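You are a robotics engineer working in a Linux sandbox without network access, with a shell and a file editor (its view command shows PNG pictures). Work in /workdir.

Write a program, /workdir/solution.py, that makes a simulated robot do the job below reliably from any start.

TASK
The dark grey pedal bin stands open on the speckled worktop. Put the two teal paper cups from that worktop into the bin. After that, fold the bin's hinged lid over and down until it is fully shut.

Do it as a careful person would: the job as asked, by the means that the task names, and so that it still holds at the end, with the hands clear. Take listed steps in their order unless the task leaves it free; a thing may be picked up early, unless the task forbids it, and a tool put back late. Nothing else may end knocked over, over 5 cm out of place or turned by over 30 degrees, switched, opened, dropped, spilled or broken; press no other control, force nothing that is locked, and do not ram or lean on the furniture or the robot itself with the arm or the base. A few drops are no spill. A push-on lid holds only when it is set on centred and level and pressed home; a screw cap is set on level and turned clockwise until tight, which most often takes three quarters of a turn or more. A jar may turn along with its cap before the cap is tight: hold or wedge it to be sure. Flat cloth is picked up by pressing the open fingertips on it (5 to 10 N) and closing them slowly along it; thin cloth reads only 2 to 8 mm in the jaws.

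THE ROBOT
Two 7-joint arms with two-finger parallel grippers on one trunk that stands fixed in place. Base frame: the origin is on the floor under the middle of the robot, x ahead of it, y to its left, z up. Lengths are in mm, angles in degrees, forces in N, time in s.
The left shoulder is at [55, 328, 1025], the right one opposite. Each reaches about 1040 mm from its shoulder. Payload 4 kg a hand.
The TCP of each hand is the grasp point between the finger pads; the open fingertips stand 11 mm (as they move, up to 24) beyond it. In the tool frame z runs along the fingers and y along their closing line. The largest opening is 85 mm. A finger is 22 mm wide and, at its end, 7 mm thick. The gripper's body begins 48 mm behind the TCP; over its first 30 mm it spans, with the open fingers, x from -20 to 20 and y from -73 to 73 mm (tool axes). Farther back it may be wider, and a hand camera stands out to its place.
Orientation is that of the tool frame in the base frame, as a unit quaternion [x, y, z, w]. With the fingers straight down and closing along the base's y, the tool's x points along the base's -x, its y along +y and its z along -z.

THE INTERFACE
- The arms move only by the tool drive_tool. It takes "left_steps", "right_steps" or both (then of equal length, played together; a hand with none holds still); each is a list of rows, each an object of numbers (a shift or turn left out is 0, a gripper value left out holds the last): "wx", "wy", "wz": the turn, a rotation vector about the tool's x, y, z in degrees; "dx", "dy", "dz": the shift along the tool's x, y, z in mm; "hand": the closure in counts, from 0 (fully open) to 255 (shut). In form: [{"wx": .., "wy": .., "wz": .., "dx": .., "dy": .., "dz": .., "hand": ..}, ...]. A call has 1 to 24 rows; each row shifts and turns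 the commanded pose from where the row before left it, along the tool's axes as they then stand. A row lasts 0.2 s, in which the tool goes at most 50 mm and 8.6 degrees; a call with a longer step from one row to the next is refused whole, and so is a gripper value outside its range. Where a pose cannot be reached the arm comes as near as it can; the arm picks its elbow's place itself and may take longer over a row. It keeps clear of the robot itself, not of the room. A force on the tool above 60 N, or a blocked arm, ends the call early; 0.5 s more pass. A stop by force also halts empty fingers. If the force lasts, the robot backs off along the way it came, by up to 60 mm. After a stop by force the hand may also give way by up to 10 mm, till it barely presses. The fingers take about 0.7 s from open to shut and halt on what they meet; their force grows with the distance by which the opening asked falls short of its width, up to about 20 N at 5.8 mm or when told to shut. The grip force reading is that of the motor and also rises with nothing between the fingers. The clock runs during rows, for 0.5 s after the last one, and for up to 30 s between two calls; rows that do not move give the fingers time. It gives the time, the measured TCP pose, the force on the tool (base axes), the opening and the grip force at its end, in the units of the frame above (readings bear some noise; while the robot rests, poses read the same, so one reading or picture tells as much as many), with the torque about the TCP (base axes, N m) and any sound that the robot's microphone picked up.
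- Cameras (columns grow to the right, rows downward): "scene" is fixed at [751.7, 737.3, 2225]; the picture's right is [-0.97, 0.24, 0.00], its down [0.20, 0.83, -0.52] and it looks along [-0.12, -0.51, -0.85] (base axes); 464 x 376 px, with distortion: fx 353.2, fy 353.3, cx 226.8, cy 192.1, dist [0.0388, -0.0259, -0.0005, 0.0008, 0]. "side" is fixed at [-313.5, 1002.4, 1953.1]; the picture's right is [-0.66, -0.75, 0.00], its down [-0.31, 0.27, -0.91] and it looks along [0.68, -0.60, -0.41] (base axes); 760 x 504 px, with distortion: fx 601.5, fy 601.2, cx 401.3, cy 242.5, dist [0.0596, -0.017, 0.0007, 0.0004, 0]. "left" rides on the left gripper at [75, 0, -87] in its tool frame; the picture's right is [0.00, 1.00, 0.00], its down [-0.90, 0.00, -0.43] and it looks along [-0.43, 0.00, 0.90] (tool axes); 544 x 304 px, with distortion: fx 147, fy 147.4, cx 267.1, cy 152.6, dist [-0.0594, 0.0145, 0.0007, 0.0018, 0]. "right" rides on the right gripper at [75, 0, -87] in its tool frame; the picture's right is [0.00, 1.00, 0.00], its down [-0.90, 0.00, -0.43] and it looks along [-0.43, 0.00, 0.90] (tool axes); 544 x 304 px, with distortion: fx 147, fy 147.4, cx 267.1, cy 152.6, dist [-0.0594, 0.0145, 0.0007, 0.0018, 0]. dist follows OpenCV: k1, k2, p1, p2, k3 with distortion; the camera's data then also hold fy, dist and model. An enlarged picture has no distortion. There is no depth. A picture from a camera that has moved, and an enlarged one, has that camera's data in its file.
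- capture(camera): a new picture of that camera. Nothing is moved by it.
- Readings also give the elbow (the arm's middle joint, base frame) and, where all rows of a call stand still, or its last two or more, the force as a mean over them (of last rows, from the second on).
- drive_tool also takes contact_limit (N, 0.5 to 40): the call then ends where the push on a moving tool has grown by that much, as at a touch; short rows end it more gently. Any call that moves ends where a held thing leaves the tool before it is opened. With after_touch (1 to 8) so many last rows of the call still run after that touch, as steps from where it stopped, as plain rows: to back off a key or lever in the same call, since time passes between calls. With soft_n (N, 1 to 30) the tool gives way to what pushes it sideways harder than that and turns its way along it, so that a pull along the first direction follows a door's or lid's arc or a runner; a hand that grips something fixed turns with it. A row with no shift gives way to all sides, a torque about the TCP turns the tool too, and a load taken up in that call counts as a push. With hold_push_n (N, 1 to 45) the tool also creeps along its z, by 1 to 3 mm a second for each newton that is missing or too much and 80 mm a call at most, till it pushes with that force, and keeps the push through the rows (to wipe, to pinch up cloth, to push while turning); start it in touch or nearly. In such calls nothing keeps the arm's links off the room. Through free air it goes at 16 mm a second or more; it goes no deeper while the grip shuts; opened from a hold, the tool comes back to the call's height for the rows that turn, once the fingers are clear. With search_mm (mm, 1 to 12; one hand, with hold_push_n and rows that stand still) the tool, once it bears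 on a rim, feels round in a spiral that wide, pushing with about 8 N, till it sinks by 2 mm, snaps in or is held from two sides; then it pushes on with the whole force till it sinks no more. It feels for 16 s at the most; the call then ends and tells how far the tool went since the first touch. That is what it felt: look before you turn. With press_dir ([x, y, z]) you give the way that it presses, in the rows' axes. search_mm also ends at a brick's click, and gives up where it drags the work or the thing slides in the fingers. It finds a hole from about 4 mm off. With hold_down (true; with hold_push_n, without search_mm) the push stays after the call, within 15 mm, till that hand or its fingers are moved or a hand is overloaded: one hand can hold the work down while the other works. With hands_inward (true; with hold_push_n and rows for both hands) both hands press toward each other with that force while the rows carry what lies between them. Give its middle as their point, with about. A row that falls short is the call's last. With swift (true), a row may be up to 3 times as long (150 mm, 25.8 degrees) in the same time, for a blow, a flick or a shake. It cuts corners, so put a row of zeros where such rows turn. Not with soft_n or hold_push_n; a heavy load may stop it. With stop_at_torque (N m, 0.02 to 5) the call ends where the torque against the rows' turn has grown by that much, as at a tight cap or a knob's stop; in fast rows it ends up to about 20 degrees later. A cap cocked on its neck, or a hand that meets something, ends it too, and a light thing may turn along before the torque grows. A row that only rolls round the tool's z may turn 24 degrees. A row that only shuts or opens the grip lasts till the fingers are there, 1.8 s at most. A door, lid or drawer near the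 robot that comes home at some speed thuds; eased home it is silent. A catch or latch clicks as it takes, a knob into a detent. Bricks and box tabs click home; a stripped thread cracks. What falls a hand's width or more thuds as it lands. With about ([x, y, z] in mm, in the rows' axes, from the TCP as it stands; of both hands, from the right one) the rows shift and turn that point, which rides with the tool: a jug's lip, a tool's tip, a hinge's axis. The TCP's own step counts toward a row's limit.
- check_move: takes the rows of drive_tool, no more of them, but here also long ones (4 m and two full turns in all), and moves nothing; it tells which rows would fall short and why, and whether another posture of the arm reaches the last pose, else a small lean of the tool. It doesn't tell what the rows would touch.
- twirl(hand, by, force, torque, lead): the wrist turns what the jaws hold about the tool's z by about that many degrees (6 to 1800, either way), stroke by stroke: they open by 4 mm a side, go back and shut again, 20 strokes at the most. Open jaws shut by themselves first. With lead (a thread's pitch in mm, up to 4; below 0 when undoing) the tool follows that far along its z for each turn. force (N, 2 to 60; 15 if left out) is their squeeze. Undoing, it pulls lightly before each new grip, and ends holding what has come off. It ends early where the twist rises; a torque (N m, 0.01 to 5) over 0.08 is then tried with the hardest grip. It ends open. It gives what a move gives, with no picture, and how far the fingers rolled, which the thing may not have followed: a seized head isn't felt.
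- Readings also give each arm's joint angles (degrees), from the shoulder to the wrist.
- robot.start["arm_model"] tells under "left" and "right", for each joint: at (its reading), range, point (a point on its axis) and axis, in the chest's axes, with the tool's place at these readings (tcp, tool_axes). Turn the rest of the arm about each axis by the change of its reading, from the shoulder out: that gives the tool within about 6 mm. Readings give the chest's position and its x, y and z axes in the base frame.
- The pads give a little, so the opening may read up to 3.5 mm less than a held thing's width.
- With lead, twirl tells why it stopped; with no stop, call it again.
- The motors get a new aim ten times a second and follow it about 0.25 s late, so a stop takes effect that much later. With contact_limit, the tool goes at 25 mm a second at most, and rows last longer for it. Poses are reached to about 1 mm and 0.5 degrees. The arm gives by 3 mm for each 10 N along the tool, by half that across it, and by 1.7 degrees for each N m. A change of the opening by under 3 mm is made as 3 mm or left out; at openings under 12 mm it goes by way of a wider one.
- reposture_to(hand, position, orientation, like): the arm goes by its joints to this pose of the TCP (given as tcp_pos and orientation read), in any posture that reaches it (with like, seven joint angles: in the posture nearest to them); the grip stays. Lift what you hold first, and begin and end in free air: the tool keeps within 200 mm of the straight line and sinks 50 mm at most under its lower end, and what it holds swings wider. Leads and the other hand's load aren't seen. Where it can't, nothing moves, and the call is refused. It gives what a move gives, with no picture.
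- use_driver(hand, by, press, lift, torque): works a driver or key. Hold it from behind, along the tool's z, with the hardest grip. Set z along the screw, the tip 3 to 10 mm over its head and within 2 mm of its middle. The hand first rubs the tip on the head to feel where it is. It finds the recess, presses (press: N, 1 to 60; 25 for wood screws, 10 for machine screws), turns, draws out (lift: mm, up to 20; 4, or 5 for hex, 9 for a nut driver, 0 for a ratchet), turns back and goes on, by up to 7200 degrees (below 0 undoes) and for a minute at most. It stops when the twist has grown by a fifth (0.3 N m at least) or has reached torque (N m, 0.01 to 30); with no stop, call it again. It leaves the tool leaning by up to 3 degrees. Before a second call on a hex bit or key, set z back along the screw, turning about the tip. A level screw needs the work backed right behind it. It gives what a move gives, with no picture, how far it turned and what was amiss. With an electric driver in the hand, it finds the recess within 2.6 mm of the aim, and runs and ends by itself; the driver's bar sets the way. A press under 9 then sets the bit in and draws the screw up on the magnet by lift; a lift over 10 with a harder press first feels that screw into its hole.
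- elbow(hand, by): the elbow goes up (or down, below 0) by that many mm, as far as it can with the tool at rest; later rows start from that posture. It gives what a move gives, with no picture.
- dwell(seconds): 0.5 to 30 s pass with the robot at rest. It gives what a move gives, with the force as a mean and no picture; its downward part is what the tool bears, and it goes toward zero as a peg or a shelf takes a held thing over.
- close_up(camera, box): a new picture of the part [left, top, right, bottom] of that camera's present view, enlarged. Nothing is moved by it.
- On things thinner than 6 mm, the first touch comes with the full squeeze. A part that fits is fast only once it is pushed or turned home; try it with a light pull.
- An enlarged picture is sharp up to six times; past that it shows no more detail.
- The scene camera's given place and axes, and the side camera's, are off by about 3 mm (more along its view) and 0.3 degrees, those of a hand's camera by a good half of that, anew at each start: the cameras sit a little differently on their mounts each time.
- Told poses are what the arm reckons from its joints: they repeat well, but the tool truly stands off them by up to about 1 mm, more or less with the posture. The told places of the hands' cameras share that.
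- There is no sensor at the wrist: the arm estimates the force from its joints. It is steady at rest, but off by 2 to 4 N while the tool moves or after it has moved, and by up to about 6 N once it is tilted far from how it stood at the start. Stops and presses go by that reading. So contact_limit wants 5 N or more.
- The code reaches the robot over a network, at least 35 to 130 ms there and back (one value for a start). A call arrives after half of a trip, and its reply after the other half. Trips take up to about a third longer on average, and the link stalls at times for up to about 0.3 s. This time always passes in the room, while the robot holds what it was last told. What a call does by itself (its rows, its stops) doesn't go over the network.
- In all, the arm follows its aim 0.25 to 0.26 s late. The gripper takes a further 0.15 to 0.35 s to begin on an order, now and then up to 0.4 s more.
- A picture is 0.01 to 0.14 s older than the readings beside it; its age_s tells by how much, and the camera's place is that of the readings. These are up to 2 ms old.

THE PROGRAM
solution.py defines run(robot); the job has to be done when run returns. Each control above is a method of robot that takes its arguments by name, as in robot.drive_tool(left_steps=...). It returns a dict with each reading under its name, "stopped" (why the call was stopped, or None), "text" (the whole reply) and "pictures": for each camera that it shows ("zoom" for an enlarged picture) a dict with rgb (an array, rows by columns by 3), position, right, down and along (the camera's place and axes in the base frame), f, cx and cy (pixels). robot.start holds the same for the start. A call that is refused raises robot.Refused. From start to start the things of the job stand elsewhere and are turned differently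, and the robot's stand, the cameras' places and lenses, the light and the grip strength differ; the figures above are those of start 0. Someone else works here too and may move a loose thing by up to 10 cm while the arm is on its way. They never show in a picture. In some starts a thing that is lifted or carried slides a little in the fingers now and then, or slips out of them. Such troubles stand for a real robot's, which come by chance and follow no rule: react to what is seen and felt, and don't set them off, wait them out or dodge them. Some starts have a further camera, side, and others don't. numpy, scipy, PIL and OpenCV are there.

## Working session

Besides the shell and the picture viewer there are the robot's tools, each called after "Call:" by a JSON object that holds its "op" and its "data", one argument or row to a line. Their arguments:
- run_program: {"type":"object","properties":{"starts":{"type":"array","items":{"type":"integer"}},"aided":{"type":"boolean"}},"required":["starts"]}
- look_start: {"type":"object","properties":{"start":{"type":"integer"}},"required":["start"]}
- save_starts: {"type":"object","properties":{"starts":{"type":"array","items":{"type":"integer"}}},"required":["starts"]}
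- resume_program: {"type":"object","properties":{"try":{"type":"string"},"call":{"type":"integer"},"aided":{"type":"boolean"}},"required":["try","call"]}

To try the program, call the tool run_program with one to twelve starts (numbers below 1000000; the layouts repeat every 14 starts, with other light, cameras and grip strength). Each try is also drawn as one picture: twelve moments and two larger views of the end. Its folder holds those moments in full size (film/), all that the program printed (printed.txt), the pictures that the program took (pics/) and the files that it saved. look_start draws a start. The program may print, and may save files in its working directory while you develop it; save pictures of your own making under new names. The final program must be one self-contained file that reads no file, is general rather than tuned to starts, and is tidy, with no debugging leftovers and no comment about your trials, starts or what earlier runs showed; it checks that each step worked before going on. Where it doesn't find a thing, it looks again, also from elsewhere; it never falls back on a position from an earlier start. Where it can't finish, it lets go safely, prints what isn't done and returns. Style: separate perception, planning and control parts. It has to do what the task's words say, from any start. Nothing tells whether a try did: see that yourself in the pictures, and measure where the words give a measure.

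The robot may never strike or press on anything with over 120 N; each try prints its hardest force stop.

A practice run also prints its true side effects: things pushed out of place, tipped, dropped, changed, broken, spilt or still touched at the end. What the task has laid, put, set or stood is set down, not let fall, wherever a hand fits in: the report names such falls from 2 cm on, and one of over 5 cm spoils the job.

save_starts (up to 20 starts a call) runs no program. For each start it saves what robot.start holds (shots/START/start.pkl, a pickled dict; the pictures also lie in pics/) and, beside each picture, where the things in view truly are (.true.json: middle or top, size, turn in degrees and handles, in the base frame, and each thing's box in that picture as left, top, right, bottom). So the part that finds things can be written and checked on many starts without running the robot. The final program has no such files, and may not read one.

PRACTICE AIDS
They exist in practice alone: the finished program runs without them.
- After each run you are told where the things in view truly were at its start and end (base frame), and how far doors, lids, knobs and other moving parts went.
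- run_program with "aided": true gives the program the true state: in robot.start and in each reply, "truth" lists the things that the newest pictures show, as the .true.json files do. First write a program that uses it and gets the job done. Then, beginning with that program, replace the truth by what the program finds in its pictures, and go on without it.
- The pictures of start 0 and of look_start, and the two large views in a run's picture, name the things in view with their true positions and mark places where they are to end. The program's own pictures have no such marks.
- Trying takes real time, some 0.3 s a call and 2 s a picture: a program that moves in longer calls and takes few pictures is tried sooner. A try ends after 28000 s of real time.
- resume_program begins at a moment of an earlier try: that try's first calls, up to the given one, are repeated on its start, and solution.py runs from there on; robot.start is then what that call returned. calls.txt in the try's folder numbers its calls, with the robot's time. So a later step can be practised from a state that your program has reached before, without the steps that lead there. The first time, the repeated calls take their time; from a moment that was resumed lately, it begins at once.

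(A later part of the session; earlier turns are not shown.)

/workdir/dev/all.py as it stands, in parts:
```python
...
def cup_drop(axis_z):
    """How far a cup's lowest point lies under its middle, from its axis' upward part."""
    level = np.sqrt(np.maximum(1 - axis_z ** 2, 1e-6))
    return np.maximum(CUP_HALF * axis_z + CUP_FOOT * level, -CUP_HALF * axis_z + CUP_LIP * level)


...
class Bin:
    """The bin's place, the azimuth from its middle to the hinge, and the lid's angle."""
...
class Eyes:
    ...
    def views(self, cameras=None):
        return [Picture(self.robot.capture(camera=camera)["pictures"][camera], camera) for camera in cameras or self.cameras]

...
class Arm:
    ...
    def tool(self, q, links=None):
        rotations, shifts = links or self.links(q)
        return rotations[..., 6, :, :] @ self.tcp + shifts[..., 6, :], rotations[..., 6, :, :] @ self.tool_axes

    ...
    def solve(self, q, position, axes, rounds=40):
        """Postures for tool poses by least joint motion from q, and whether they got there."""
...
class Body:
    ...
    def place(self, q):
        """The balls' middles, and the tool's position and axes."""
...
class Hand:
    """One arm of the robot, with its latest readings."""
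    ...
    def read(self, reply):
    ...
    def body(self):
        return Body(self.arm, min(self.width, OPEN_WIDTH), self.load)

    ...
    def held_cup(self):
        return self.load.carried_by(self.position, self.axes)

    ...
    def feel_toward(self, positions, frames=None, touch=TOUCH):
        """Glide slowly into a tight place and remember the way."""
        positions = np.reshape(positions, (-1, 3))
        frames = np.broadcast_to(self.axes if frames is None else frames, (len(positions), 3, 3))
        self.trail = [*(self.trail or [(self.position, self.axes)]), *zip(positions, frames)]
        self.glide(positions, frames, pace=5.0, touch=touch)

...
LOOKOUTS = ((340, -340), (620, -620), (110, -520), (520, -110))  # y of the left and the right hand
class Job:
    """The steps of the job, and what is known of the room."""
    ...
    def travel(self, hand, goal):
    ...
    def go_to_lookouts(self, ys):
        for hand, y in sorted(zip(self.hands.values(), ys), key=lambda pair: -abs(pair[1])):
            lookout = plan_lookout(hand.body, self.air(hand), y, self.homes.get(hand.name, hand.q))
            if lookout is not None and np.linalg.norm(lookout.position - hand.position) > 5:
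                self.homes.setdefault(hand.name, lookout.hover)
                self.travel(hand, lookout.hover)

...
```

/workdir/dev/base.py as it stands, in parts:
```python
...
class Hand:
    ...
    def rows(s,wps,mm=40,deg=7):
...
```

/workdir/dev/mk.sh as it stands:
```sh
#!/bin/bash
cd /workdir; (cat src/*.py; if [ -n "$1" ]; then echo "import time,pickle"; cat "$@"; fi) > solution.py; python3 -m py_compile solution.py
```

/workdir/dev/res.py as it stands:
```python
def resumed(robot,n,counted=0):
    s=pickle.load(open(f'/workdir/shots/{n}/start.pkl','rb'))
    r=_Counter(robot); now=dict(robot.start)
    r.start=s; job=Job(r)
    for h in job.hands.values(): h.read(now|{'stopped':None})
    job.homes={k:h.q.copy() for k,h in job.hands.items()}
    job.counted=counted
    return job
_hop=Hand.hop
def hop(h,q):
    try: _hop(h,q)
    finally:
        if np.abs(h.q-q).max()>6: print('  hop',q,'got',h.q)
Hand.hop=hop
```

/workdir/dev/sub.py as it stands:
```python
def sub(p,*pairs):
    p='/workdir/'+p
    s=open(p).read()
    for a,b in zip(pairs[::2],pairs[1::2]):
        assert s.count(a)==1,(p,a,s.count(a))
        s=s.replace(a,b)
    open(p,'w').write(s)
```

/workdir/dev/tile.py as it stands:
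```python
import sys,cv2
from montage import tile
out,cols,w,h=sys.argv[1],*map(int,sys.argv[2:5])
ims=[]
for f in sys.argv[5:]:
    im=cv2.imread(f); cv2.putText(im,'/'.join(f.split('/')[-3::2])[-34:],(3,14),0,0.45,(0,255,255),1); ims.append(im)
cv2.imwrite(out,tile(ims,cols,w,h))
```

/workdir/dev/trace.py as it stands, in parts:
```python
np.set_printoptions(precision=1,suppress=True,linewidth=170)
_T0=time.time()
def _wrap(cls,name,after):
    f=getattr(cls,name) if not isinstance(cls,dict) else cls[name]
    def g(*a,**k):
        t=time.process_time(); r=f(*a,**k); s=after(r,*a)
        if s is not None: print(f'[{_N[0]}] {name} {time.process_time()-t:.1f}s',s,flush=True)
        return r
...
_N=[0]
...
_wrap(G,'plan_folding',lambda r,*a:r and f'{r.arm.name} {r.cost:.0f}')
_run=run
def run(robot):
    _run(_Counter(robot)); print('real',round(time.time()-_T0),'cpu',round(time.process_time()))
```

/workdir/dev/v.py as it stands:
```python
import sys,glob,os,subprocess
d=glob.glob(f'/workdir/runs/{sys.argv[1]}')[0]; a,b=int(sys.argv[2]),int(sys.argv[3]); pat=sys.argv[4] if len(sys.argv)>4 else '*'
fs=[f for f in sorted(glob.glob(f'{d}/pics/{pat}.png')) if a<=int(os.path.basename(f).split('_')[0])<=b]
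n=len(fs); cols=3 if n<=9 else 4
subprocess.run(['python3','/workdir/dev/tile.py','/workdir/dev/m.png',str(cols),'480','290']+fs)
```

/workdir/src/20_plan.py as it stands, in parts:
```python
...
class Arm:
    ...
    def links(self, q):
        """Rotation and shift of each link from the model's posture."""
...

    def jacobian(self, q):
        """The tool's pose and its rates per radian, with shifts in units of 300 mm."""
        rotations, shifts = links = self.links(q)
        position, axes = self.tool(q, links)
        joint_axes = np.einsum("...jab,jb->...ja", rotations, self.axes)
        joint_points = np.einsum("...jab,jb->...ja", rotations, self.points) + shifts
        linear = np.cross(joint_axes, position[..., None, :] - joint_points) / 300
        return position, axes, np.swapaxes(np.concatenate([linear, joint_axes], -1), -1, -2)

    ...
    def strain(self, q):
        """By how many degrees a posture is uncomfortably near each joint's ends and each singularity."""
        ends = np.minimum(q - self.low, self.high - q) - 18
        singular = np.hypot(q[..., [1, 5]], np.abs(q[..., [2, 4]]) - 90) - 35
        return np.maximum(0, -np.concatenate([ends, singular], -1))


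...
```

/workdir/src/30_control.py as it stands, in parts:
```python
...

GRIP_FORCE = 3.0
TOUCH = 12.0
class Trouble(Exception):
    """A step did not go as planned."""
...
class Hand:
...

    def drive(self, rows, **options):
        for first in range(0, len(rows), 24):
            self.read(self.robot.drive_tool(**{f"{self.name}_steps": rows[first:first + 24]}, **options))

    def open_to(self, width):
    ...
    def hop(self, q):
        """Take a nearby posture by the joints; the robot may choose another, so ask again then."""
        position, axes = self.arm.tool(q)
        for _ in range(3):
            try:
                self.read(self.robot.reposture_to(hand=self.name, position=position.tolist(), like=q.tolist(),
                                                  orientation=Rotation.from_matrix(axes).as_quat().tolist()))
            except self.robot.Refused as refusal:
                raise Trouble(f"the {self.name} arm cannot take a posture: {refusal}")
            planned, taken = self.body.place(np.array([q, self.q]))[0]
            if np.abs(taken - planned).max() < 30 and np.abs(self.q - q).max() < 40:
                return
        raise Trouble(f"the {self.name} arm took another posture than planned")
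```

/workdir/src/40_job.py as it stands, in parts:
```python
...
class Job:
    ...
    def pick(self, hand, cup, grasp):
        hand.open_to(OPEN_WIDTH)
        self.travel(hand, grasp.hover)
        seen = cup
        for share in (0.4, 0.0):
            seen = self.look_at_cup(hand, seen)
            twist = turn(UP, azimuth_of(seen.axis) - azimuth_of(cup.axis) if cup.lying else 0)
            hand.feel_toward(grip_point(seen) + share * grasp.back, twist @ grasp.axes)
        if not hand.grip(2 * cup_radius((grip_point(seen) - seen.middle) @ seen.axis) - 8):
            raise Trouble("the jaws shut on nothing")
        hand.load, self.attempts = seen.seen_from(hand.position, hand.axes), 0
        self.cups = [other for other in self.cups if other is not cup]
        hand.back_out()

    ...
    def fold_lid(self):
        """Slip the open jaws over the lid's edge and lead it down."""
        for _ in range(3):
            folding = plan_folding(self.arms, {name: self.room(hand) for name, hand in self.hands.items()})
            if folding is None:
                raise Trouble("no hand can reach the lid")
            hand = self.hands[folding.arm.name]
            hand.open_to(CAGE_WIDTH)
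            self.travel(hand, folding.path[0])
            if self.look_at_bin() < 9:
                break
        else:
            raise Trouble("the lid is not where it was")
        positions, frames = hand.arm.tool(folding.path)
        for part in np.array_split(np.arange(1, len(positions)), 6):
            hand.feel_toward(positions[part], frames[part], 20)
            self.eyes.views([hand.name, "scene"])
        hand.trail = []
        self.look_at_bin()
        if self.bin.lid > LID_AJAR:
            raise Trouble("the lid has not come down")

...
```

Call:
{"op": "resume_program", "data": {
  "try": "014_start9",
  "call": 160,
  "aided": true
}}

```text
start 9: the program crashed; ended at 263 s after 9 calls; force stops 0; side effects: none; picture: runs/020_start9/film.png
truly, at the start (base frame, mm): spare paper cup middle [649.0, 667.0, 949.0], turned -117.0 degrees; pedal bin middle [680.0, 130.0, 1082.0], turned -11.0 degrees; spare paper cup middle [653.0, 433.0, 949.0], turned 78.0 degrees; pedal bin lid middle [707.0, 275.0, 1384.0], turned to 94.0 degrees (shut 0.0, open 94.0)
truly, at the end (base frame, mm): pedal bin middle [680.0, 130.0, 1082.0], turned -10.0 degrees; pedal bin lid middle [707.0, 275.0, 1384.0], turned to 94.0 degrees (shut 0.0, open 94.0)
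truly, parts that move: pedal bin lid turns from 0 (shut) to 94 (open) degrees: 94 at the start, 94 to 94 on the way, 94 at the end; pedal turns from 0 (shut) to 6 (open) degrees: -0 at the start, -0 to -0 on the way, -0 at the end; top right studio unit drawer slides from 0 (shut) to 475 (open) mm: 0 at the start, 0 to 0 on the way, 0 at the end; second right studio unit drawer slides from 0 (shut) to 475 (open) mm: 0 at the start, 0 to 0 on the way, 0 at the end
[-175. -126. -175.    2. -175. -117. -175.] [175. 126. 175. 145. 175. 117. 175.]
[4] plan_folding 13.2s left 24
[[ -41.    38.  -145.4   71.5  106.7  101.6  -36. ]
 [ -33.5   41.4 -134.4   73.3  109.    97.1  -34.1]
 [ -27.4   37.6 -124.8   80.   111.8   96.3  -30.4]
 [ -20.9   35.  -113.9   88.2  114.6   95.8  -26.5]
 [ -13.9   33.9 -103.    96.8  117.5   96.1  -23. ]
 [  -7.5   35.   -94.3  103.6  118.9   97.9  -21. ]]
  hop [ -41.    38.  -145.4   71.5  106.7  101.6  -36. ] got [ -59.6   30.7 -138.    71.5   87.3   84.2  -37.3]
Traceback (most recent call last):
  File "solution.py", line 1695, in run
    job.travel(hand,folding.path[0])
    ~~~~~~~~~~^^^^^^^^^^^^^^^^^^^^^^
  File "solution.py", line 1383, in travel
    hand.follow(path)
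    ~~~~~~~~~~~^^^^^^
  File "solution.py", line 1323, in follow
    self.hop(path[ahead])
    ~~~~~~~~^^^^^^^^^^^^^
  File "solution.py", line 1684, in hop
    try: _hop(h,q)
         ~~~~^^^^^
  File "solution.py", line 1338, in hop
    raise Trouble(f"the {self.name} arm took another posture than planned")
<run_path>.Trouble: the left arm took another posture than planned
```

```bash
cd /workdir; cat > dev/x2.py <<'E'
def run(robot):
    job=resumed(robot,9,2)
    job.bin=Bin(np.array([683.3,132.1]),80.8)
    hand=job.hands['left']
    q=np.array([ -41.,38.,-145.4,71.5,106.7,101.6,-36. ])
    try: job.travel(hand,q)
    except Trouble: pass
    arm=hand.arm
    pos,A=arm.tool(q); print(pos,A[:,2],hand.body.place(q)[0][4],hand.body.place(hand.q)[0][4])
    q0=hand.q.copy()
    for s in (0.2,0.4,0.6,0.8,1.0,1.2,1.5):
        t=arm.solve(q0+(q-q0)*s,pos,A)[0]
        r=job.robot.reposture_to(hand='left',position=pos.tolist(),like=t.tolist(),orientation=Rotation.from_matrix(A).as_quat().tolist())
        hand.read(r); print(s,t,hand.q,r['left_elbow'],r['text'][-100:] if r['stopped'] else '')
    r=job.robot.elbow(hand='left',by=-60); hand.read(r); print(hand.q,r['left_elbow'])
    r=job.robot.elbow(hand='left',by=120); hand.read(r); print(hand.q,r['left_elbow'])
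E
dev/mk.sh dev/trace.py dev/res.py dev/x2.py
```

```text
(no output)
```

Call:
{"op": "resume_program", "data": {
  "try": "014_start9",
  "call": 160,
  "aided": true
}}

```text
start 9: the program ran to its end; ended at 260 s after 14 calls; force stops 0; side effects: none; picture: runs/021_start9/film.png
truly, at the start (base frame, mm): spare paper cup middle [649.0, 667.0, 949.0], turned -117.0 degrees; pedal bin middle [680.0, 130.0, 1082.0], turned -11.0 degrees; spare paper cup middle [653.0, 433.0, 949.0], turned 78.0 degrees; pedal bin lid middle [707.0, 275.0, 1384.0], turned to 94.0 degrees (shut 0.0, open 94.0)
truly, at the end (base frame, mm): pedal bin middle [680.0, 130.0, 1082.0], turned -10.0 degrees; pedal bin lid middle [707.0, 275.0, 1384.0], turned to 94.0 degrees (shut 0.0, open 94.0)
truly, parts that move: pedal bin lid turns from 0 (shut) to 94 (open) degrees: 94 at the start, 94 to 94 on the way, 94 at the end
  hop [ -41.    38.  -145.4   71.5  106.7  101.6  -36. ] got [ -59.7   30.6 -138.    71.2   86.9   84.2  -36.8]
[ 542.3  302.6 1494.4] [ 1.   0.  -0.3] [ 242.3  510.9 1358.5] [ 152.1  520.1 1389.1]
0.2 [ -55.9   32.2 -139.2   71.4   90.9   87.6  -37.4] [ -58.3   31.2 -138.5   71.2   88.3   85.4  -36.9] [159.1, 521.1, 1387.0] 
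0.4 [ -52.    33.7 -140.6   71.4   94.8   91.1  -37.4] [ -54.3   32.8 -139.9   71.2   92.4   89.1  -37. ] [177.9, 521.8, 1381.1] 
0.6 [ -48.3   35.2 -142.1   71.4   98.7   94.7  -37.2] [ -51.3   34.1 -141.    71.3   95.4   91.8  -37. ] [192.0, 522.1, 1375.9] 
0.8 [ -44.6   36.6 -143.7   71.5  102.7   98.2  -36.7] [ -53.    33.3 -140.2   71.3   93.7   90.2  -37.1] [183.9, 522.0, 1379.1] 
1.0 [ -41.    38.  -145.4   71.5  106.7  101.6  -36. ] [ -55.2   32.4 -139.4   71.2   91.4   88.1  -37.1] [173.0, 522.0, 1382.0] 
1.2 [ -37.5   39.3 -147.1   71.5  110.7  104.9  -35.1] [ -57.3   31.5 -138.7   71.2   89.3   86.2  -37. ] [162.9, 521.2, 1385.9] 
1.5 [ -32.5   41.  -149.8   71.6  116.8  109.6  -33.2] [ -59.7   30.6 -137.9   71.2   86.8   84.1  -36.8] [151.8, 519.9, 1389.1] 
[ -24.7   43.5 -154.2   71.6  127.1  116.4  -28.9] [313.9, 466.0, 1332.0]
[ -98.5   17.5 -137.1   71.1   51.6   58.8  -25. ] [26.1, 448.9, 1427.1]
```

```bash
cd /workdir; cat > dev/x2.py <<'E'
def run(robot):
    job=Job(robot)
    job.go_to_lookouts(LOOKOUTS[0])
    hand=job.hands['left']; arm=hand.arm
    home=hand.q.copy(); print(home)
    def go(t):
        pos,A=arm.tool(t)
        try: hand.read(job.robot.reposture_to(hand='left',position=pos.tolist(),like=t.tolist(),orientation=Rotation.from_matrix(A).as_quat().tolist()))
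        except robot.Refused as e: print('refused',str(e)[:100])
        return np.abs(hand.q-t).max()
    for j,vals in ((5,range(80,116,4)),(6,range(-40,-141,-25)),(6,range(-140,-175,-5)),(2,range(-150,-175,-4)),(4,range(60,175,10)),(3,range(70,5,-8))):
        out=[]
        for v in vals:
            t=home.copy(); t[j]=v
            out.append((v,round(float(go(t)),1)))
        print(j,out)
        if vals[0]!=-40:
            for v in np.linspace(vals[-1],home[j],5): t[j]=v; go(t)
    # swivel at fixed pose with j6 high
    base=home.copy(); base[5]=100; base[4]=80
    for j5 in (40,60,80,100,120):
        out=[]
        for j6 in (80,88,94,100,106):
            t=home.copy(); t[4]=j5; t[5]=j6; t[0]+=(j5-40)*.5
            out.append((j6,round(float(go(t)),1)))
        print('j5',j5,out)
E
dev/mk.sh dev/trace.py dev/x2.py
```

```text
(no output)
```

Call:
{"op": "run_program", "data": {
  "starts": [13],
  "aided": true
}}

```text
start 13: the program ran to its end; ended at 159 s after 113 calls; force stops 0; side effects: none; picture: runs/022_start13/film.png
truly, at the start (base frame, mm): spare paper cup middle [535.0, -212.0, 949.0], turned 61.0 degrees; pedal bin middle [610.0, -542.0, 1082.0], turned 144.0 degrees; spare paper cup middle [828.0, -46.0, 949.0], turned 143.0 degrees; pedal bin lid middle [524.0, -662.0, 1384.0], turned to 94.0 degrees (shut 0.0, open 94.0); pedal middle [697.0, -420.0, 949.0], turned to -0.0 degrees (shut 0.0, open 6.0)
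truly, at the end (base frame, mm): spare paper cup middle [535.0, -212.0, 949.0], turned 61.0 degrees; pedal bin middle [610.0, -542.0, 1082.0], turned 144.0 degrees; spare paper cup middle [828.0, -46.0, 949.0], turned 143.0 degrees; pedal bin lid middle [524.0, -662.0, 1384.0], turned to 94.0 degrees (shut 0.0, open 94.0)
truly, parts that move: pedal bin lid turns from 0 (shut) to 94 (open) degrees: 94 at the start, 94 to 94 on the way, 94 at the end; pedal turns from 0 (shut) to 6 (open) degrees: -0 at the start, -0 to -0 on the way, -0 at the end
[-106.4   35.9 -154.6   79.7   39.3   79.8  -17.7]
5 [(80, 0.3), (84, 0.8), (88, 0.4), (92, 1.1), (96, 1.0), (100, 0.4), (104, 0.7), (108, 0.4), (112, 1.3)]
6 [(-40, 0.4), (-65, 0.5), (-90, 1.0), (-115, 1.9), (-140, 1.7)]
6 [(-140, 1.6), (-145, 1.9), (-150, 1.8), (-155, 4.4), (-160, 7.5), (-165, 10.0), (-170, 12.4)]
2 [(-150, 0.3), (-154, 0.2), (-158, 0.5), (-162, 0.7), (-166, 0.5), (-170, 0.4), (-174, 0.6)]
4 [(60, 0.4), (70, 0.4), (80, 0.4), (90, 0.9), (100, 0.6), (110, 0.5), (120, 0.8), (130, 0.4), (140, 0.8), (150, 0.6), (160, 3.7), (170, 6.5)]
3 [(70, 0.4), (62, 1.2), (54, 1.4), (46, 1.9), (38, 2.5), (30, 3.2), (22, 4.1), (14, 5.1), (6, 6.5)]
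j5 40 [(80, 1.5), (88, 0.4), (94, 1.2), (100, 1.2), (106, 2.6)]
j5 60 [(80, 0.5), (88, 0.3), (94, 0.5), (100, 2.4), (106, 4.4)]
j5 80 [(80, 0.9), (88, 1.0), (94, 1.0), (100, 3.2), (106, 6.6)]
j5 100 [(80, 1.2), (88, 1.3), (94, 1.6), (100, 4.9), (106, 8.5)]
j5 120 [(80, 1.7), (88, 1.8), (94, 2.0), (100, 2.4), (106, 5.7)]
```

```bash
cd /workdir/dev; python3 - <<'E'
from sub import sub
sub('src/20_plan.py','self.high - q) - 18','self.high - q) - [18, 18, 18, 18, 22, 26, 22]')
sub('src/30_control.py','''        """Take a nearby posture by the joints; the robot may choose another, so ask again then."""
        position, axes = self.arm.tool(q)
        for _ in range(3):
            try:
                self.read(self.robot.reposture_to(hand=self.name, position=position.tolist(), like=q.tolist(),
                                                  orientation=Rotation.from_matrix(axes).as_quat().tolist()))
            except self.robot.Refused as refusal:
                raise Trouble(f"the {self.name} arm cannot take a posture: {refusal}")
            planned, taken = self.body.place(np.array([q, self.q]))[0]
            if np.abs(taken - planned).max() < 30 and np.abs(self.q - q).max() < 40:
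                return
''','''        """Take a nearby posture by the joints. Where the robot chooses another, ask again, then set the elbow."""
        position, axes = self.arm.tool(q)
        for attempt in range(3):
            if attempt == 2 and np.abs(self.q - q).max() < 45:
                self.order("elbow", hand=self.name, by=float(self.arm.elbow(q)[2] - self.arm.elbow(self.q)[2]))
            else:
                self.order("reposture_to", hand=self.name, position=position.tolist(), like=q.tolist(),
                           orientation=Rotation.from_matrix(axes).as_quat().tolist())
            if np.linalg.norm(self.arm.elbow(self.q) - self.arm.elbow(q)) < 35 and np.abs(self.q - q).max() < 40:
                return
''','''    def drive(self, rows, **options):
        for first in range(0, len(rows), 24):
            self.read(self.robot.drive_tool(**{f"{self.name}_steps": rows[first:first + 24]}, **options))
''','''    def order(self, control, **arguments):
        try:
            self.read(getattr(self.robot, control)(**arguments))
        except self.robot.Refused as refusal:
            raise Trouble(f"the {self.name} arm refused a move: {refusal}") from refusal

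    def drive(self, rows, **options):
        for first in range(0, len(rows), 24):
            self.order("drive_tool", **{f"{self.name}_steps": rows[first:first + 24]}, **options)
''','GRIP_FORCE = 3.0','GRIP_FORCE = 4.0')
sub('src/20_plan.py','''    def jacobian(self, q):''','''    def elbow(self, q):
        rotations, shifts = self.links(q)
        return rotations[..., 2, :, :] @ self.points[3] + shifts[..., 2, :]

    def jacobian(self, q):''')
sub('src/40_job.py','@ seen.axis) - 8)','@ seen.axis) - 10)')
E
ls ../runs/014_start12/pics/3*.png | xargs -n1 basename | tr '\n' ' '; python3 v.py 014_start12 326 375 '*_[ls][ec]*'
```

```text
307_right.png 308_zoom.png 314_left.png 315_right.png 316_scene.png 317_side.png 326_left.png 327_right.png 328_scene.png 329_side.png 331_left.png 332_scene.png 334_left.png 335_scene.png 337_left.png 338_scene.png 340_left.png 341_scene.png 343_left.png 344_scene.png 346_left.png 347_scene.png 348_left.png 349_right.png 350_scene.png 351_side.png 369_left.png 370_right.png 371_scene.png 372_side.png 
```

View /workdir/dev/m.png

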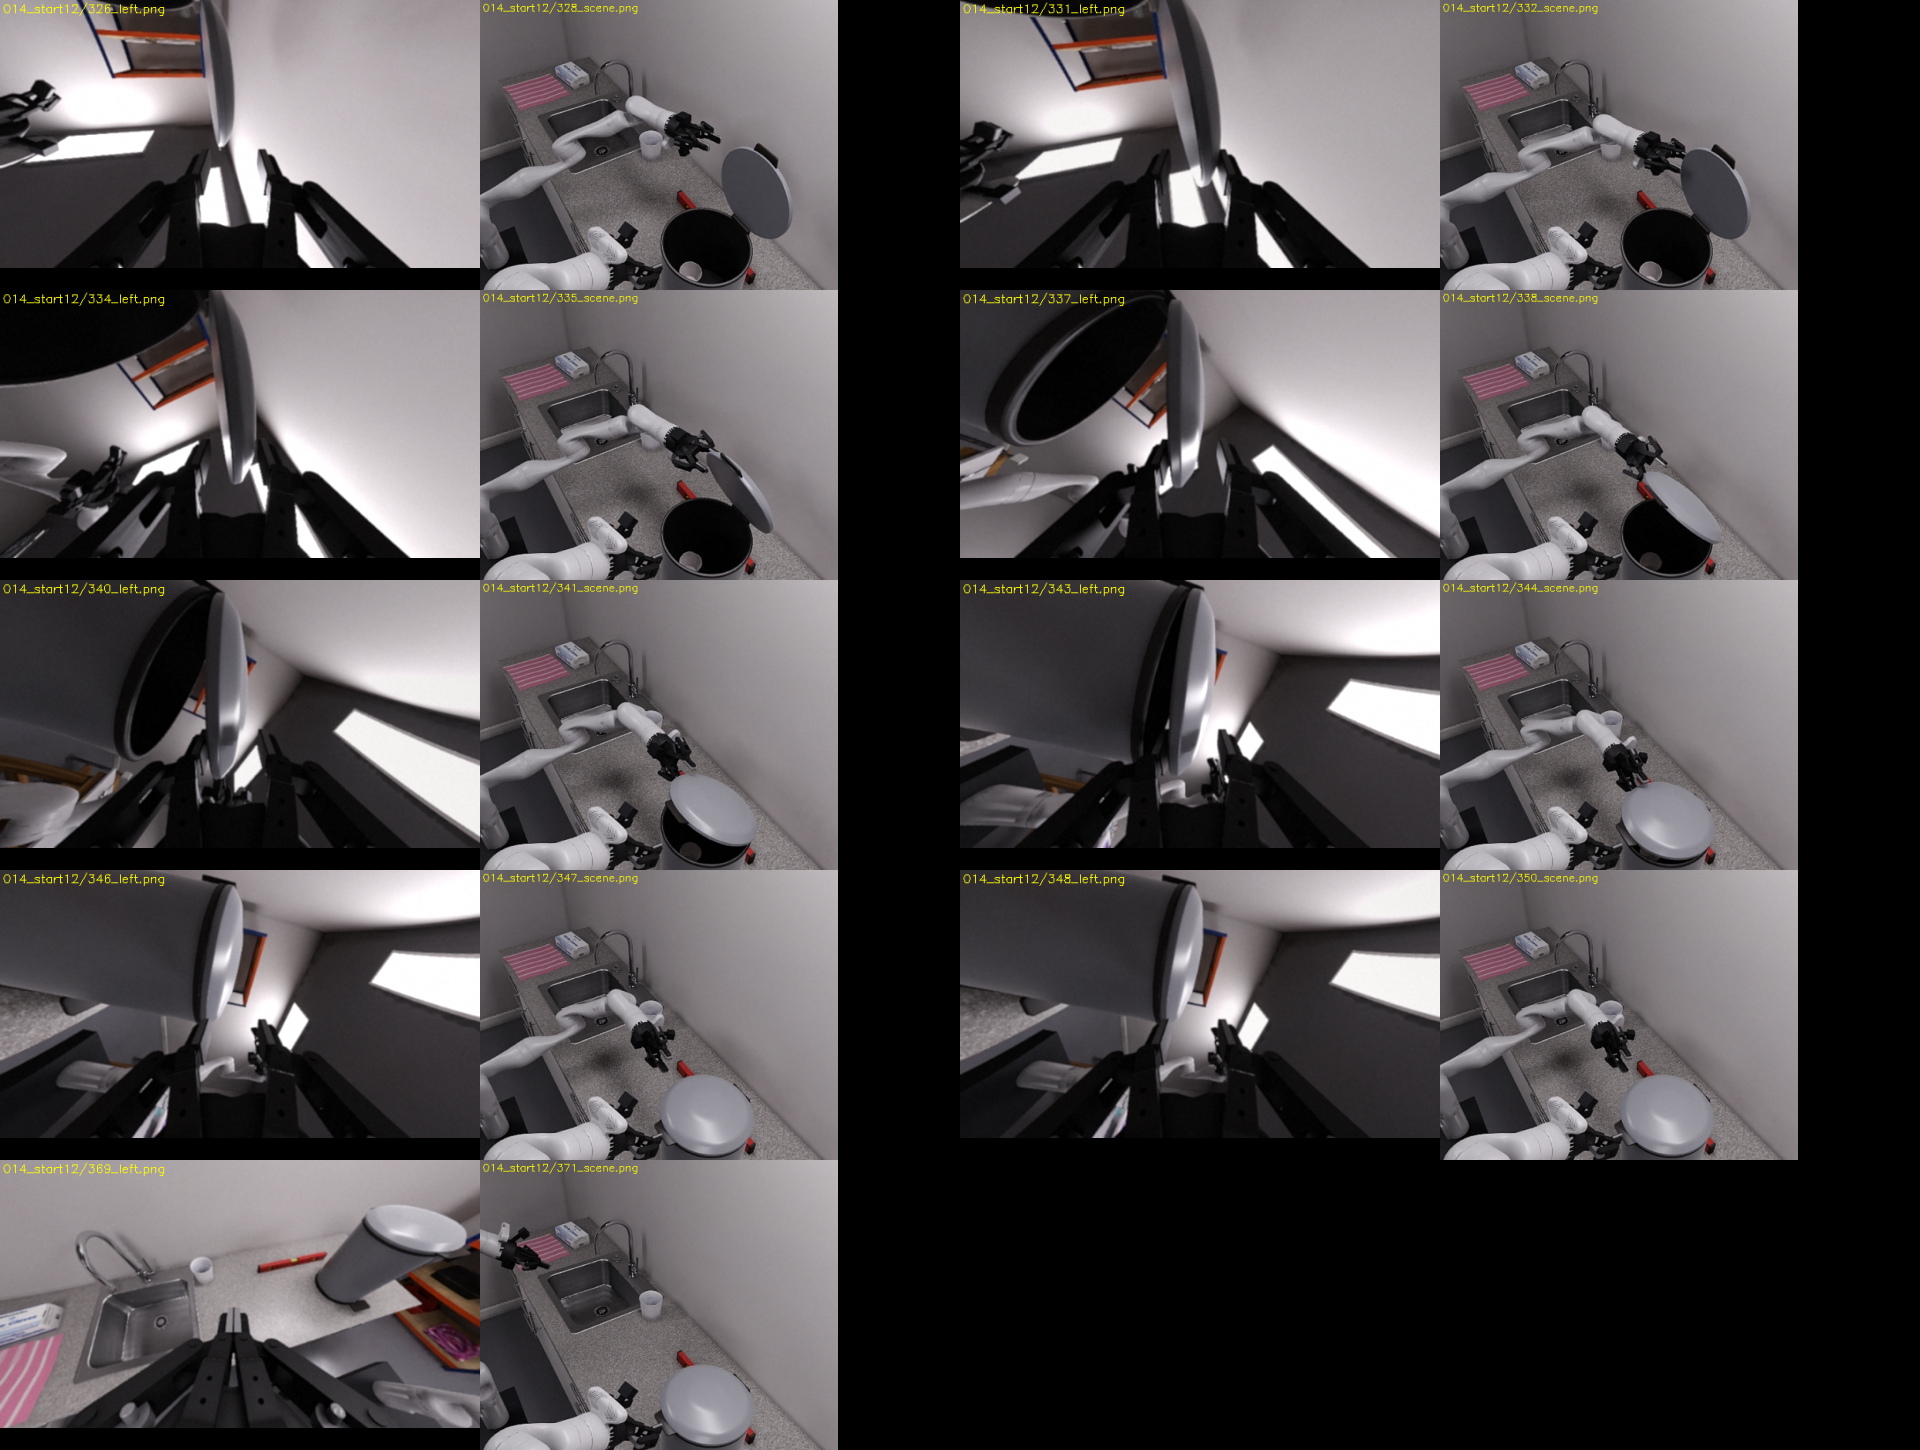

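```bash
cd /workdir/dev; python3 - <<'E'
from sub import sub
sub('src/40_job.py','''        positions, frames = hand.arm.tool(folding.path)
        for part in np.array_split(np.arange(1, len(positions)), 6):
            hand.feel_toward(positions[part], frames[part], 20)
            self.eyes.views([hand.name, "scene"])
''','''        hand.feel_toward(*hand.arm.tool(folding.path[1:]), 20)
''')
s=open('trace.py').read()
s=s.replace("_T0=time.time()\n","""_T0=time.time()
_print=print
def print(*a,**k):
    with open('trace.txt','a') as f: _print(*a,file=f)
    if str(a[0]).startswith(('Trouble','Done','Not')): _print(f'[{_N[0]}]',str(a[0])[:90])
""")
s=s.replace("_run=run\n","""_hop=Hand.hop
def hop(h,q):
    n=_N[0]
    try: _hop(h,q)
    finally:
        if np.abs(h.q-q).max()>8 or _N[0]>n+1: print(f'[{_N[0]}]  hop x{_N[0]-n}',q,'got',h.q)
Hand.hop=hop
_sd=Hand.set_down
def sd(h,*a):
    q=h.q
    try: _sd(h,*a)
    finally: print(f'[{_N[0]}] set_down',h.position,'cup bottom',(h.held_cup.middle[2]-cup_drop(h.held_cup.axis[2])).round(1),'f',h.squeeze)
Hand.set_down=sd
_run=run
""")
open('trace.py','w').write(s)
s=open('res.py').read(); open('res.py','w').write(s[:s.index('_hop=')])
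E
./mk.sh dev/trace.py
```

```text
(no output)
```

Call:
{"op": "run_program", "data": {
  "starts": [0,1,2,3,4,5],
  "aided": true
}}

```text
start 0: the program ran to its end; ended at 419 s after 237 calls; force stops 0; side effects: none; picture: runs/023_start0/film.png
truly, at the start (base frame, mm): spare paper cup middle [593.0, 364.0, 949.0], turned 87.0 degrees; pedal bin middle [685.0, 99.0, 1082.0], turned -19.0 degrees; spare paper cup middle [831.0, 493.0, 949.0], turned 9.0 degrees; pedal bin lid middle [734.0, 239.0, 1384.0], turned to 94.0 degrees (shut 0.0, open 94.0); pedal middle [636.0, -43.0, 949.0], turned to -0.0 degrees (shut 0.0, open 6.0)
truly, at the end (base frame, mm): spare paper cup middle [666.0, 140.0, 973.0], turned 23.0 degrees; pedal bin middle [685.0, 99.0, 1082.0], turned -19.0 degrees; spare paper cup middle [706.0, 63.0, 973.0], turned -109.0 degrees; pedal bin lid middle [685.0, 98.0, 1273.0], turned to -0.0 degrees (shut 0.0, open 94.0)
truly, parts that move: pedal bin lid turns from 0 (shut) to 94 (open) degrees: 94 at the start, -0 to 94 on the way, -0 at the end; pedal turns from 0 (shut) to 6 (open) degrees: -0 at the start, -0 to -0 on the way, -0 at the end; top right studio unit drawer slides from 0 (shut) to 475 (open) mm: 0 at the start, 0 to 0 on the way, 0 at the end; second right studio unit drawer slides from 0 (shut) to 475 (open) mm: 0 at the start, 0 to 0 on the way, 0 at the end
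[93] Trouble: the cup is no longer as it was.
[237] Done: both cups are in the bin and its lid is shut.

start 1: the program ran to its end; ended at 875 s after 644 calls; force stops 0; side effects: spare cup on the floor; spare cup on the floor; spare cup was dropped, not set down; spare cup was dropped, not set down; picture: runs/023_start1/film.png
truly, at the start (base frame, mm): spare paper cup middle [925.0, 264.0, 949.0], turned -137.0 degrees; pedal bin middle [659.0, -89.0, 1082.0], turned -138.0 degrees; spare paper cup middle [846.0, 177.0, 949.0], turned -5.0 degrees; pedal bin lid middle [759.0, -198.0, 1384.0], turned to 94.0 degrees (shut 0.0, open 94.0); pedal middle [558.0, 22.0, 949.0], turned to -0.0 degrees (shut 0.0, open 6.0)
truly, at the end (base frame, mm): spare paper cup middle [444.0, -10.0, 39.0], turned 150.0 degrees; pedal bin middle [659.0, -89.0, 1082.0], turned -138.0 degrees; spare paper cup middle [642.0, 26.0, 39.0], turned 137.0 degrees; pedal bin lid middle [759.0, -198.0, 1384.0], turned to 94.0 degrees (shut 0.0, open 94.0)
truly, parts that move: pedal bin lid turns from 0 (shut) to 94 (open) degrees: 94 at the start, 94 to 94 on the way, 94 at the end; pedal turns from 0 (shut) to 6 (open) degrees: -0 at the start, -0 to -0 on the way, -0 at the end; top right studio unit drawer slides from 0 (shut) to 475 (open) mm: 0 at the start, 0 to 0 on the way, 0 at the end
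[44] Trouble: the left arm stopped: stopped (left hand): the held thing left the tool; the comm
[81] Trouble: the left arm stopped: stopped in row 6 (left hand): the held thing left the tool;
[204] Trouble: a cup is nowhere to be seen.
[267] Trouble: a cup is nowhere to be seen.
[327] Trouble: a cup is nowhere to be seen.
[387] Trouble: a cup is nowhere to be seen.
[454] Trouble: a cup is nowhere to be seen.
[518] Trouble: a cup is nowhere to be seen.
[578] Trouble: a cup is nowhere to be seen.
[639] Trouble: a cup is nowhere to be seen.
[644] Not done: 0 of 2 cups are in the bin, and its lid is not known to be shut.

start 2: the program ran to its end; ended at 532 s after 308 calls; force stops 0; side effects: none; picture: runs/023_start2/film.png
truly, at the start (base frame, mm): spare paper cup middle [599.0, 459.0, 949.0], turned 108.0 degrees; pedal bin middle [630.0, -126.0, 1082.0], turned 0.0 degrees; spare paper cup middle [945.0, 206.0, 949.0], turned -52.0 degrees; pedal bin lid middle [631.0, 22.0, 1384.0], turned to 94.0 degrees (shut 0.0, open 94.0); pedal middle [629.0, -276.0, 949.0], turned to -0.0 degrees (shut 0.0, open 6.0)
truly, at the end (base frame, mm): spare paper cup middle [587.0, -118.0, 973.0], turned 67.0 degrees; pedal bin middle [630.0, -126.0, 1082.0], turned -1.0 degrees; spare paper cup middle [667.0, -99.0, 973.0], turned 139.0 degrees; pedal bin lid middle [630.0, -127.0, 1273.0], turned to -0.0 degrees (shut 0.0, open 94.0)
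truly, parts that move: pedal bin lid turns from 0 (shut) to 94 (open) degrees: 94 at the start, -0 to 94 on the way, -0 at the end; pedal turns from 0 (shut) to 6 (open) degrees: -0 at the start, -0 to -0 on the way, -0 at the end; top right studio unit drawer slides from 0 (shut) to 475 (open) mm: 0 at the start, 0 to 0 on the way, 0 at the end; second right studio unit drawer slides from 0 (shut) to 475 (open) mm: 0 at the start, 0 to 0 on the way, 0 at the end; left studio unit cupboard door turns from 0 (shut) to 94 (open) degrees: 0 at the start, 0 to 0 on the way, 0 at the end
[38] Trouble: the left arm stopped: stopped in row 12 (left hand): the held thing left the tool
[146] Trouble: the left arm stopped: stopped (left hand): the held thing left the tool; the comm
[155] Trouble: the left arm finds no clear way.
[308] Done: both cups are in the bin and its lid is shut.

start 3: the program ran to its end; ended at 97 s after 75 calls; force stops 0; side effects: none; picture: runs/023_start3/film.png
truly, at the start (base frame, mm): spare paper cup middle [685.0, 165.0, 949.0], turned -28.0 degrees; pedal bin middle [638.0, -127.0, 1082.0], turned 0.0 degrees; spare paper cup middle [871.0, 369.0, 949.0], turned 90.0 degrees; pedal bin lid middle [637.0, 21.0, 1384.0], turned to 94.0 degrees (shut 0.0, open 94.0); pedal middle [639.0, -277.0, 949.0], turned to -0.0 degrees (shut 0.0, open 6.0)
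truly, at the end (base frame, mm): spare paper cup middle [621.0, 150.0, 949.0], turned -35.0 degrees; pedal bin middle [638.0, -127.0, 1082.0], turned 0.0 degrees; spare paper cup middle [871.0, 369.0, 949.0], turned 90.0 degrees; pedal bin lid middle [637.0, 21.0, 1384.0], turned to 94.0 degrees (shut 0.0, open 94.0); spirit level middle [958.0, 217.0, 936.0], turned -90.0 degrees
truly, parts that move: pedal bin lid turns from 0 (shut) to 94 (open) degrees: 94 at the start, 94 to 94 on the way, 94 at the end; pedal turns from 0 (shut) to 6 (open) degrees: -0 at the start, -0 to -0 on the way, -0 at the end; top right studio unit drawer slides from 0 (shut) to 475 (open) mm: 0 at the start, 0 to 0 on the way, 0 at the end
[27] Trouble: the right arm finds no clear way.
[60] Trouble: the right arm finds no clear way.
[62] Trouble: the right arm finds no clear way.
[75] Trouble: the right arm finds no clear way.
[75] Trouble: the right arm finds no clear way.
[75] Trouble: the right arm finds no clear way.
[75] Trouble: the right arm finds no clear way.
[75] Trouble: the right arm finds no clear way.
[75] Trouble: the right arm finds no clear way.
[75] Trouble: the right arm finds no clear way.
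[75] Not done: 0 of 2 cups are in the bin, and its lid is not known to be shut.

start 4: the program ran to its end; ended at 621 s after 372 calls; force stops 0; side effects: none; picture: runs/023_start4/film.png
truly, at the start (base frame, mm): spare paper cup middle [921.0, -83.0, 949.0], turned 142.0 degrees; pedal bin middle [583.0, -263.0, 1082.0], turned -50.0 degrees; spare paper cup middle [867.0, 64.0, 949.0], turned -146.0 degrees; pedal bin lid middle [696.0, -168.0, 1384.0], turned to 94.0 degrees (shut 0.0, open 94.0); pedal middle [468.0, -360.0, 949.0], turned to -0.0 degrees (shut 0.0, open 6.0)
truly, at the end (base frame, mm): spare paper cup middle [617.0, -285.0, 973.0], turned -166.0 degrees; pedal bin middle [583.0, -263.0, 1082.0], turned -50.0 degrees; spare paper cup middle [533.0, -244.0, 973.0], turned -136.0 degrees; pedal bin lid middle [582.0, -264.0, 1273.0], turned to -0.0 degrees (shut 0.0, open 94.0)
truly, parts that move: pedal bin lid turns from 0 (shut) to 94 (open) degrees: 94 at the start, -0 to 94 on the way, -0 at the end; pedal turns from 0 (shut) to 6 (open) degrees: -0 at the start, -0 to -0 on the way, -0 at the end; top right studio unit drawer slides from 0 (shut) to 475 (open) mm: 0 at the start, 0 to 0 on the way, 0 at the end; second right studio unit drawer slides from 0 (shut) to 475 (open) mm: 0 at the start, 0 to 0 on the way, 0 at the end
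[159] Trouble: the left arm stopped: stopped in row 5 (left hand): the held thing left the tool;
[252] Trouble: the cup is no longer as it was.
[372] Done: both cups are in the bin and its lid is shut.

start 5: the program ran to its end; ended at 496 s after 364 calls; force stops 0; side effects: spare cup broken; spare cup broken; spare cup was dropped, not set down; spare paper cup was let fall 11 cm into its place; picture: runs/023_start5/film.png
truly, at the start (base frame, mm): spare paper cup middle [744.0, 175.0, 949.0], turned -72.0 degrees; pedal bin middle [703.0, -215.0, 1082.0], turned -172.0 degrees; spare paper cup middle [848.0, -11.0, 949.0], turned 44.0 degrees; pedal bin lid middle [724.0, -361.0, 1384.0], turned to 94.0 degrees (shut 0.0, open 94.0); pedal middle [682.0, -66.0, 949.0], turned to -0.0 degrees (shut 0.0, open 6.0)
truly, at the end (base frame, mm): spare paper cup middle [627.0, 16.0, 949.0], turned -97.0 degrees; pedal bin middle [703.0, -215.0, 1082.0], turned -172.0 degrees; spare paper cup middle [750.0, -30.0, 938.0], turned 41.0 degrees; pedal bin lid middle [724.0, -361.0, 1384.0], turned to 94.0 degrees (shut 0.0, open 94.0)
truly, parts that move: pedal bin lid turns from 0 (shut) to 94 (open) degrees: 94 at the start, 94 to 94 on the way, 94 at the end; pedal turns from 0 (shut) to 6 (open) degrees: -0 at the start, -0 to -0 on the way, -0 at the end; top right studio unit drawer slides from 0 (shut) to 475 (open) mm: 0 at the start, 0 to 0 on the way, 0 at the end; second right studio unit drawer slides from 0 (shut) to 475 (open) mm: 0 at the start, 0 to 0 on the way, 0 at the end
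[85] Trouble: the cup is no longer as it was.
[119] Trouble: the right arm stopped: stopped in row 5 (right hand): the held thing left the too
[120] Trouble: the right arm stopped: stopped in row 1 (right hand): the held thing left the too
[167] Trouble: the right arm stopped: stopped in row 3 (right hand): the held thing left the too
[172] Trouble: the right arm stopped: stopped (right hand): the held thing left the tool; the co
[222] Trouble: the left arm stopped: stopped in row 12 (left hand): the held thing left the tool
[270] Trouble: the right arm stopped: stopped in row 4 (right hand): the held thing left the too
[271] Trouble: the right arm stopped: stopped in row 2 (right hand): the held thing left the too
[323] Trouble: the right arm stopped: stopped in row 1 (right hand): the held thing left the too
[358] Trouble: the right arm stopped: stopped in row 1 (right hand): the held thing left the too
[364] Not done: 0 of 2 cups are in the bin, and its lid is not known to be shut.
```

```bash
cd /workdir/runs; echo ---1; head -32 023_start1/trace.txt | cut -c1-170; echo ---5; cut -c1-150 023_start5/trace.txt | grep -v "look_at_cup"; echo ---3; head -20 023_start3/trace.txt | cut -c1-170
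```

```text
---1
[27] survey 7.9s bin [658.7 -88.4] -47.5 cups [[846.8, 176.3, 1.0], [925.6, 262.6, 1.0]]
[27] route 12.5s left lean 40 cost 14 spot [540. 130.]
[35] look_at_cup 0.3s [847.2 176.7 949. ] [-0.0, 0.0, 1.0]
[38] look_at_cup 0.3s [847.6 177.7 949. ] [-0.0, 0.0, 1.0]
[40] grip 0.0s w 57.2 f 6.0
Trouble: the left arm stopped: stopped (left hand): the held thing left the tool; the commanded pose is now the measured one.
[52] set_down [538.8 129.7 980.4] cup bottom 909.8 f 5.0
[53] ['heard: thud']
[67] survey 5.4s bin [659.  -88.7] -47.4 cups [[925.6, 262.6, 1.0]]
[67] route 8.4s left lean 50 cost 14 spot [560. 170.]
[75] look_at_cup 0.4s [925.6 264.2 949. ] [-0.0, -0.0, 1.0]
[78] look_at_cup 0.3s [925.6 264.6 949. ] [-0.0, -0.0, 1.0]
[80] grip 0.0s w 58.0 f 5.9
Trouble: the left arm stopped: stopped in row 6 (left hand): the held thing left the tool; the commanded pose is now the measured one.
[88] grip 0.0s w 32.0 f 0.0
[98] cups_in_bin 0.9s []
[118] survey 5.5s bin [658.7 -88.7] -47.5 cups [[918.6, 263.3, 1.0]]
[118] route 7.8s left lean 50 cost 14 spot [550. 170.]
[122]  hop x1 [133.  -44.3  70.8  62.2  75.   62.6 -14.6] got [131.  -40.5  77.5  62.7  66.9  57.4 -13.1]
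[126] look_at_cup 0.4s [918.6 265.3 949. ] [-0.0, -0.0, 1.0]
[129] look_at_cup 0.3s [918.6 265.7 949. ] [-0.0, -0.0, 1.0]
[131] grip 0.0s w 57.2 f 5.2
[142] set_down [549.  168.3 979.6] cup bottom 910.3 f 4.6
[143] ['heard: thud']
[173]  hop x1 [102.7 -11.4  24.3  74.   56.2  91.3 -58.3] got [ 94.2 -10.5  18.8  73.7  53.7  89.6 -57.1]
[196] survey 14.5s bin [658.4 -88.1] -47.5 cups []
[204] cups_in_bin 1.0s []
Trouble: a cup is nowhere to be seen.
[259] survey 14.2s bin [658.4 -88.1] -47.5 cups []
[267] cups_in_bin 1.0s []
Trouble: a cup is nowhere to be seen.
[319] survey 13.7s bin [658.4 -88.1] -47.5 cups []
---5
[28] survey 8.1s bin [ 703.4 -216.8] -81.5 cups [[744.1, 173.9, 1.0], [846.8, -12.3, 1.0]]
[28] route 13.4s left lean 40 cost 13 spot [630.  20.]
[43] grip 0.0s w 57.7 f 4.9
[56] set_down [628.5  19.2 979.9] cup bottom 910.3 f 5.4
[75] survey 7.4s bin [ 703.4 -216.8] -81.6 cups [[629.1, 18.4, 1.0], [744.4, 173.4, 1.0]]
[75] route 6.2s right lean 20 cost 11 spot None
Trouble: the cup is no longer as it was.
[92]  hop x2 [-107.2   35.8 -154.7   79.9   38.7   79.4  -17.5] got [-106.9   35.8 -154.8   79.9   39.2   79.7  -17.7]
[105] survey 7.1s bin [ 703.1 -217.1] -81.6 cups [[705.0, 23.2, 1.0], [744.2, 173.6, 1.0]]
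[105] route 3.4s right lean 20 cost 13 spot None
[118] grip 0.0s w 54.5 f 9.6
Trouble: the right arm stopped: stopped in row 5 (right hand): the held thing left the tool; the commanded pose is now the measured one.
Trouble: the right arm stopped: stopped in row 1 (right hand): the held thing left the tool; the commanded pose is now the measured one.
[125] grip 0.0s w 26.7 f 0.1
[136] cups_in_bin 1.2s []
[138]  hop x1 [-128.4    1.5 -132.    56.7   -7.8   85.2   -1.1] got [-118.9    1.6 -123.    56.6   -7.4   85.2   -1.3]
[153] survey 7.0s bin [ 703.1 -216.8] -81.4 cups [[710.6, 15.2, 1.0], [744.0, 174.1, 1.0]]
[153] route 3.7s right lean 20 cost 14 spot None
[166] grip 0.0s w 54.5 f 24.9
[167] ['heard: crack']
Trouble: the right arm stopped: stopped in row 3 (right hand): the held thing left the tool; the commanded pose is now the measured one.
[169] grip 0.0s w 52.8 f 17.9
[171] fit_held_cup 0.2s [-3.7  0.   7.8] 3deg
[171] lowering_for 0.3s clr 13.8 fall 4.2 tilt 11
[172] ['heard: thud']
[172]  hop x1 [-134.1  -44.4 -111.3   30.6  -53.7   88.7    6.5] got [-138.1  -55.5 -108.    26.7  -57.9   93.2   -1.2]
Trouble: the right arm stopped: stopped (right hand): the held thing left the tool; the commanded pose is now the measured one.
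[179] grip 0.0s w 27.5 f 0.1
[188] cups_in_bin 1.0s []
[190]  hop x1 [-128.2    0.2 -131.6   56.7   -9.    85.5   -0.8] got [-118.2    0.2 -122.1   56.8   -8.6   85.1   -1.4]
[208] survey 7.8s bin [ 703.4 -217.1] -81.5 cups [[744.2, 174.1, 1.0]]
[208] route 11.4s left lean 30 cost 10 spot [630.  20.]
[221] grip 0.0s w 58.3 f 6.1
Trouble: the left arm stopped: stopped in row 12 (left hand): the held thing left the tool; the commanded pose is now the measured one.
[225] fit_held_cup 0.3s [-3.2  0.   5.3] 4deg
[234] set_down [628.6  22.6 986.6] cup bottom 910.6 f 3.1
[257] survey 8.3s bin [ 703.4 -216.8] -81.4 cups [[632.7, 17.2, 1.0]]
[257] route 4.9s right lean 20 cost 11 spot None
[269] grip 0.0s w 56.0 f 8.6
[270] ['heard: crack']
Trouble: the right arm stopped: stopped in row 4 (right hand): the held thing left the tool; the commanded pose is now the measured one.
Trouble: the right arm stopped: stopped in row 2 (right hand): the held thing left the tool; the commanded pose is now the measured one.
[278] grip 0.0s w 32.5 f 0.1
[291] cups_in_bin 0.9s []
[293]  hop x1 [-128.1    0.3 -131.6   56.9   -8.7   85.3   -0.9] got [-117.5   -0.2 -120.6   56.5   -9.4   85.6   -0.5]
[311] survey 8.2s bin [ 703.4 -216.8] -81.5 cups [[629.7, 13.2, 1.0]]
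[311] route 5.0s right lean 20 cost 11 spot None
Trouble: the right arm stopped: stopped in row 1 (right hand): the held thing left the tool; the commanded pose is now the measured one.
[330]  hop x2 [-107.2   35.8 -154.7   79.9   38.7   79.4  -17.5] got [-106.8   36.  -154.7   79.9   39.2   79.5  -17.5]
[346] survey 7.6s bin [ 703.4 -216.8] -81.4 cups [[629.9, 12.4, 1.0]]
[346] route 4.9s right lean 20 cost 11 spot None
Trouble: the right arm stopped: stopped in row 1 (right hand): the held thing left the tool; the commanded pose is now the measured one.
[361]  hop x1 [-112.5   -9.5 -127.6   69.4   -8.4   78.6  -10.4] got [-107.   -10.5 -119.4   69.7  -11.3   78.7   -8.2]
[364]  hop x2 [-107.2   35.8 -154.7   79.9   38.7   79.4  -17.5] got [-106.6   35.9 -154.7   79.9   39.2   79.7  -17.7]
Not done: 0 of 2 cups are in the bin, and its lid is not known to be shut.
real 659 cpu 129
---3
[26] survey 7.7s bin [ 637.4 -125. ] 91.3 cups [[683.8, 167.2, 1.0], [870.3, 372.2, 1.0]]
[26] route 2.6s right lean 30 cost 15 spot None
Trouble: the right arm finds no clear way.
[39] survey 5.4s bin [ 637.4 -125. ] 91.2 cups [[683.8, 167.1, 1.0], [870.2, 372.0, 1.0]]
[39] route 1.7s right lean 30 cost 15 spot None
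[52] look_at_cup 0.3s [683.8 167.1 949. ] [-0.0, 0.0, 1.0]
[55] look_at_cup 0.4s [683.8 166.5 949. ] [-0.0, 0.0, 1.0]
[57] grip 0.0s w 59.6 f 7.4
[60] lowering_for 0.1s clr 11.0 fall 6.1 tilt 14
Trouble: the right arm finds no clear way.
[62] lowering_for 0.1s clr 11.0 fall 6.1 tilt 14
Trouble: the right arm finds no clear way.
[73] set_down [617.3 150.1 981.4] cup bottom 912.1 f 4.4
Trouble: the right arm finds no clear way.
Trouble: the right arm finds no clear way.
Trouble: the right arm finds no clear way.
Trouble: the right arm finds no clear way.
Trouble: the right arm finds no clear way.
Trouble: the right arm finds no clear way.
Trouble: the right arm finds no clear way.
```

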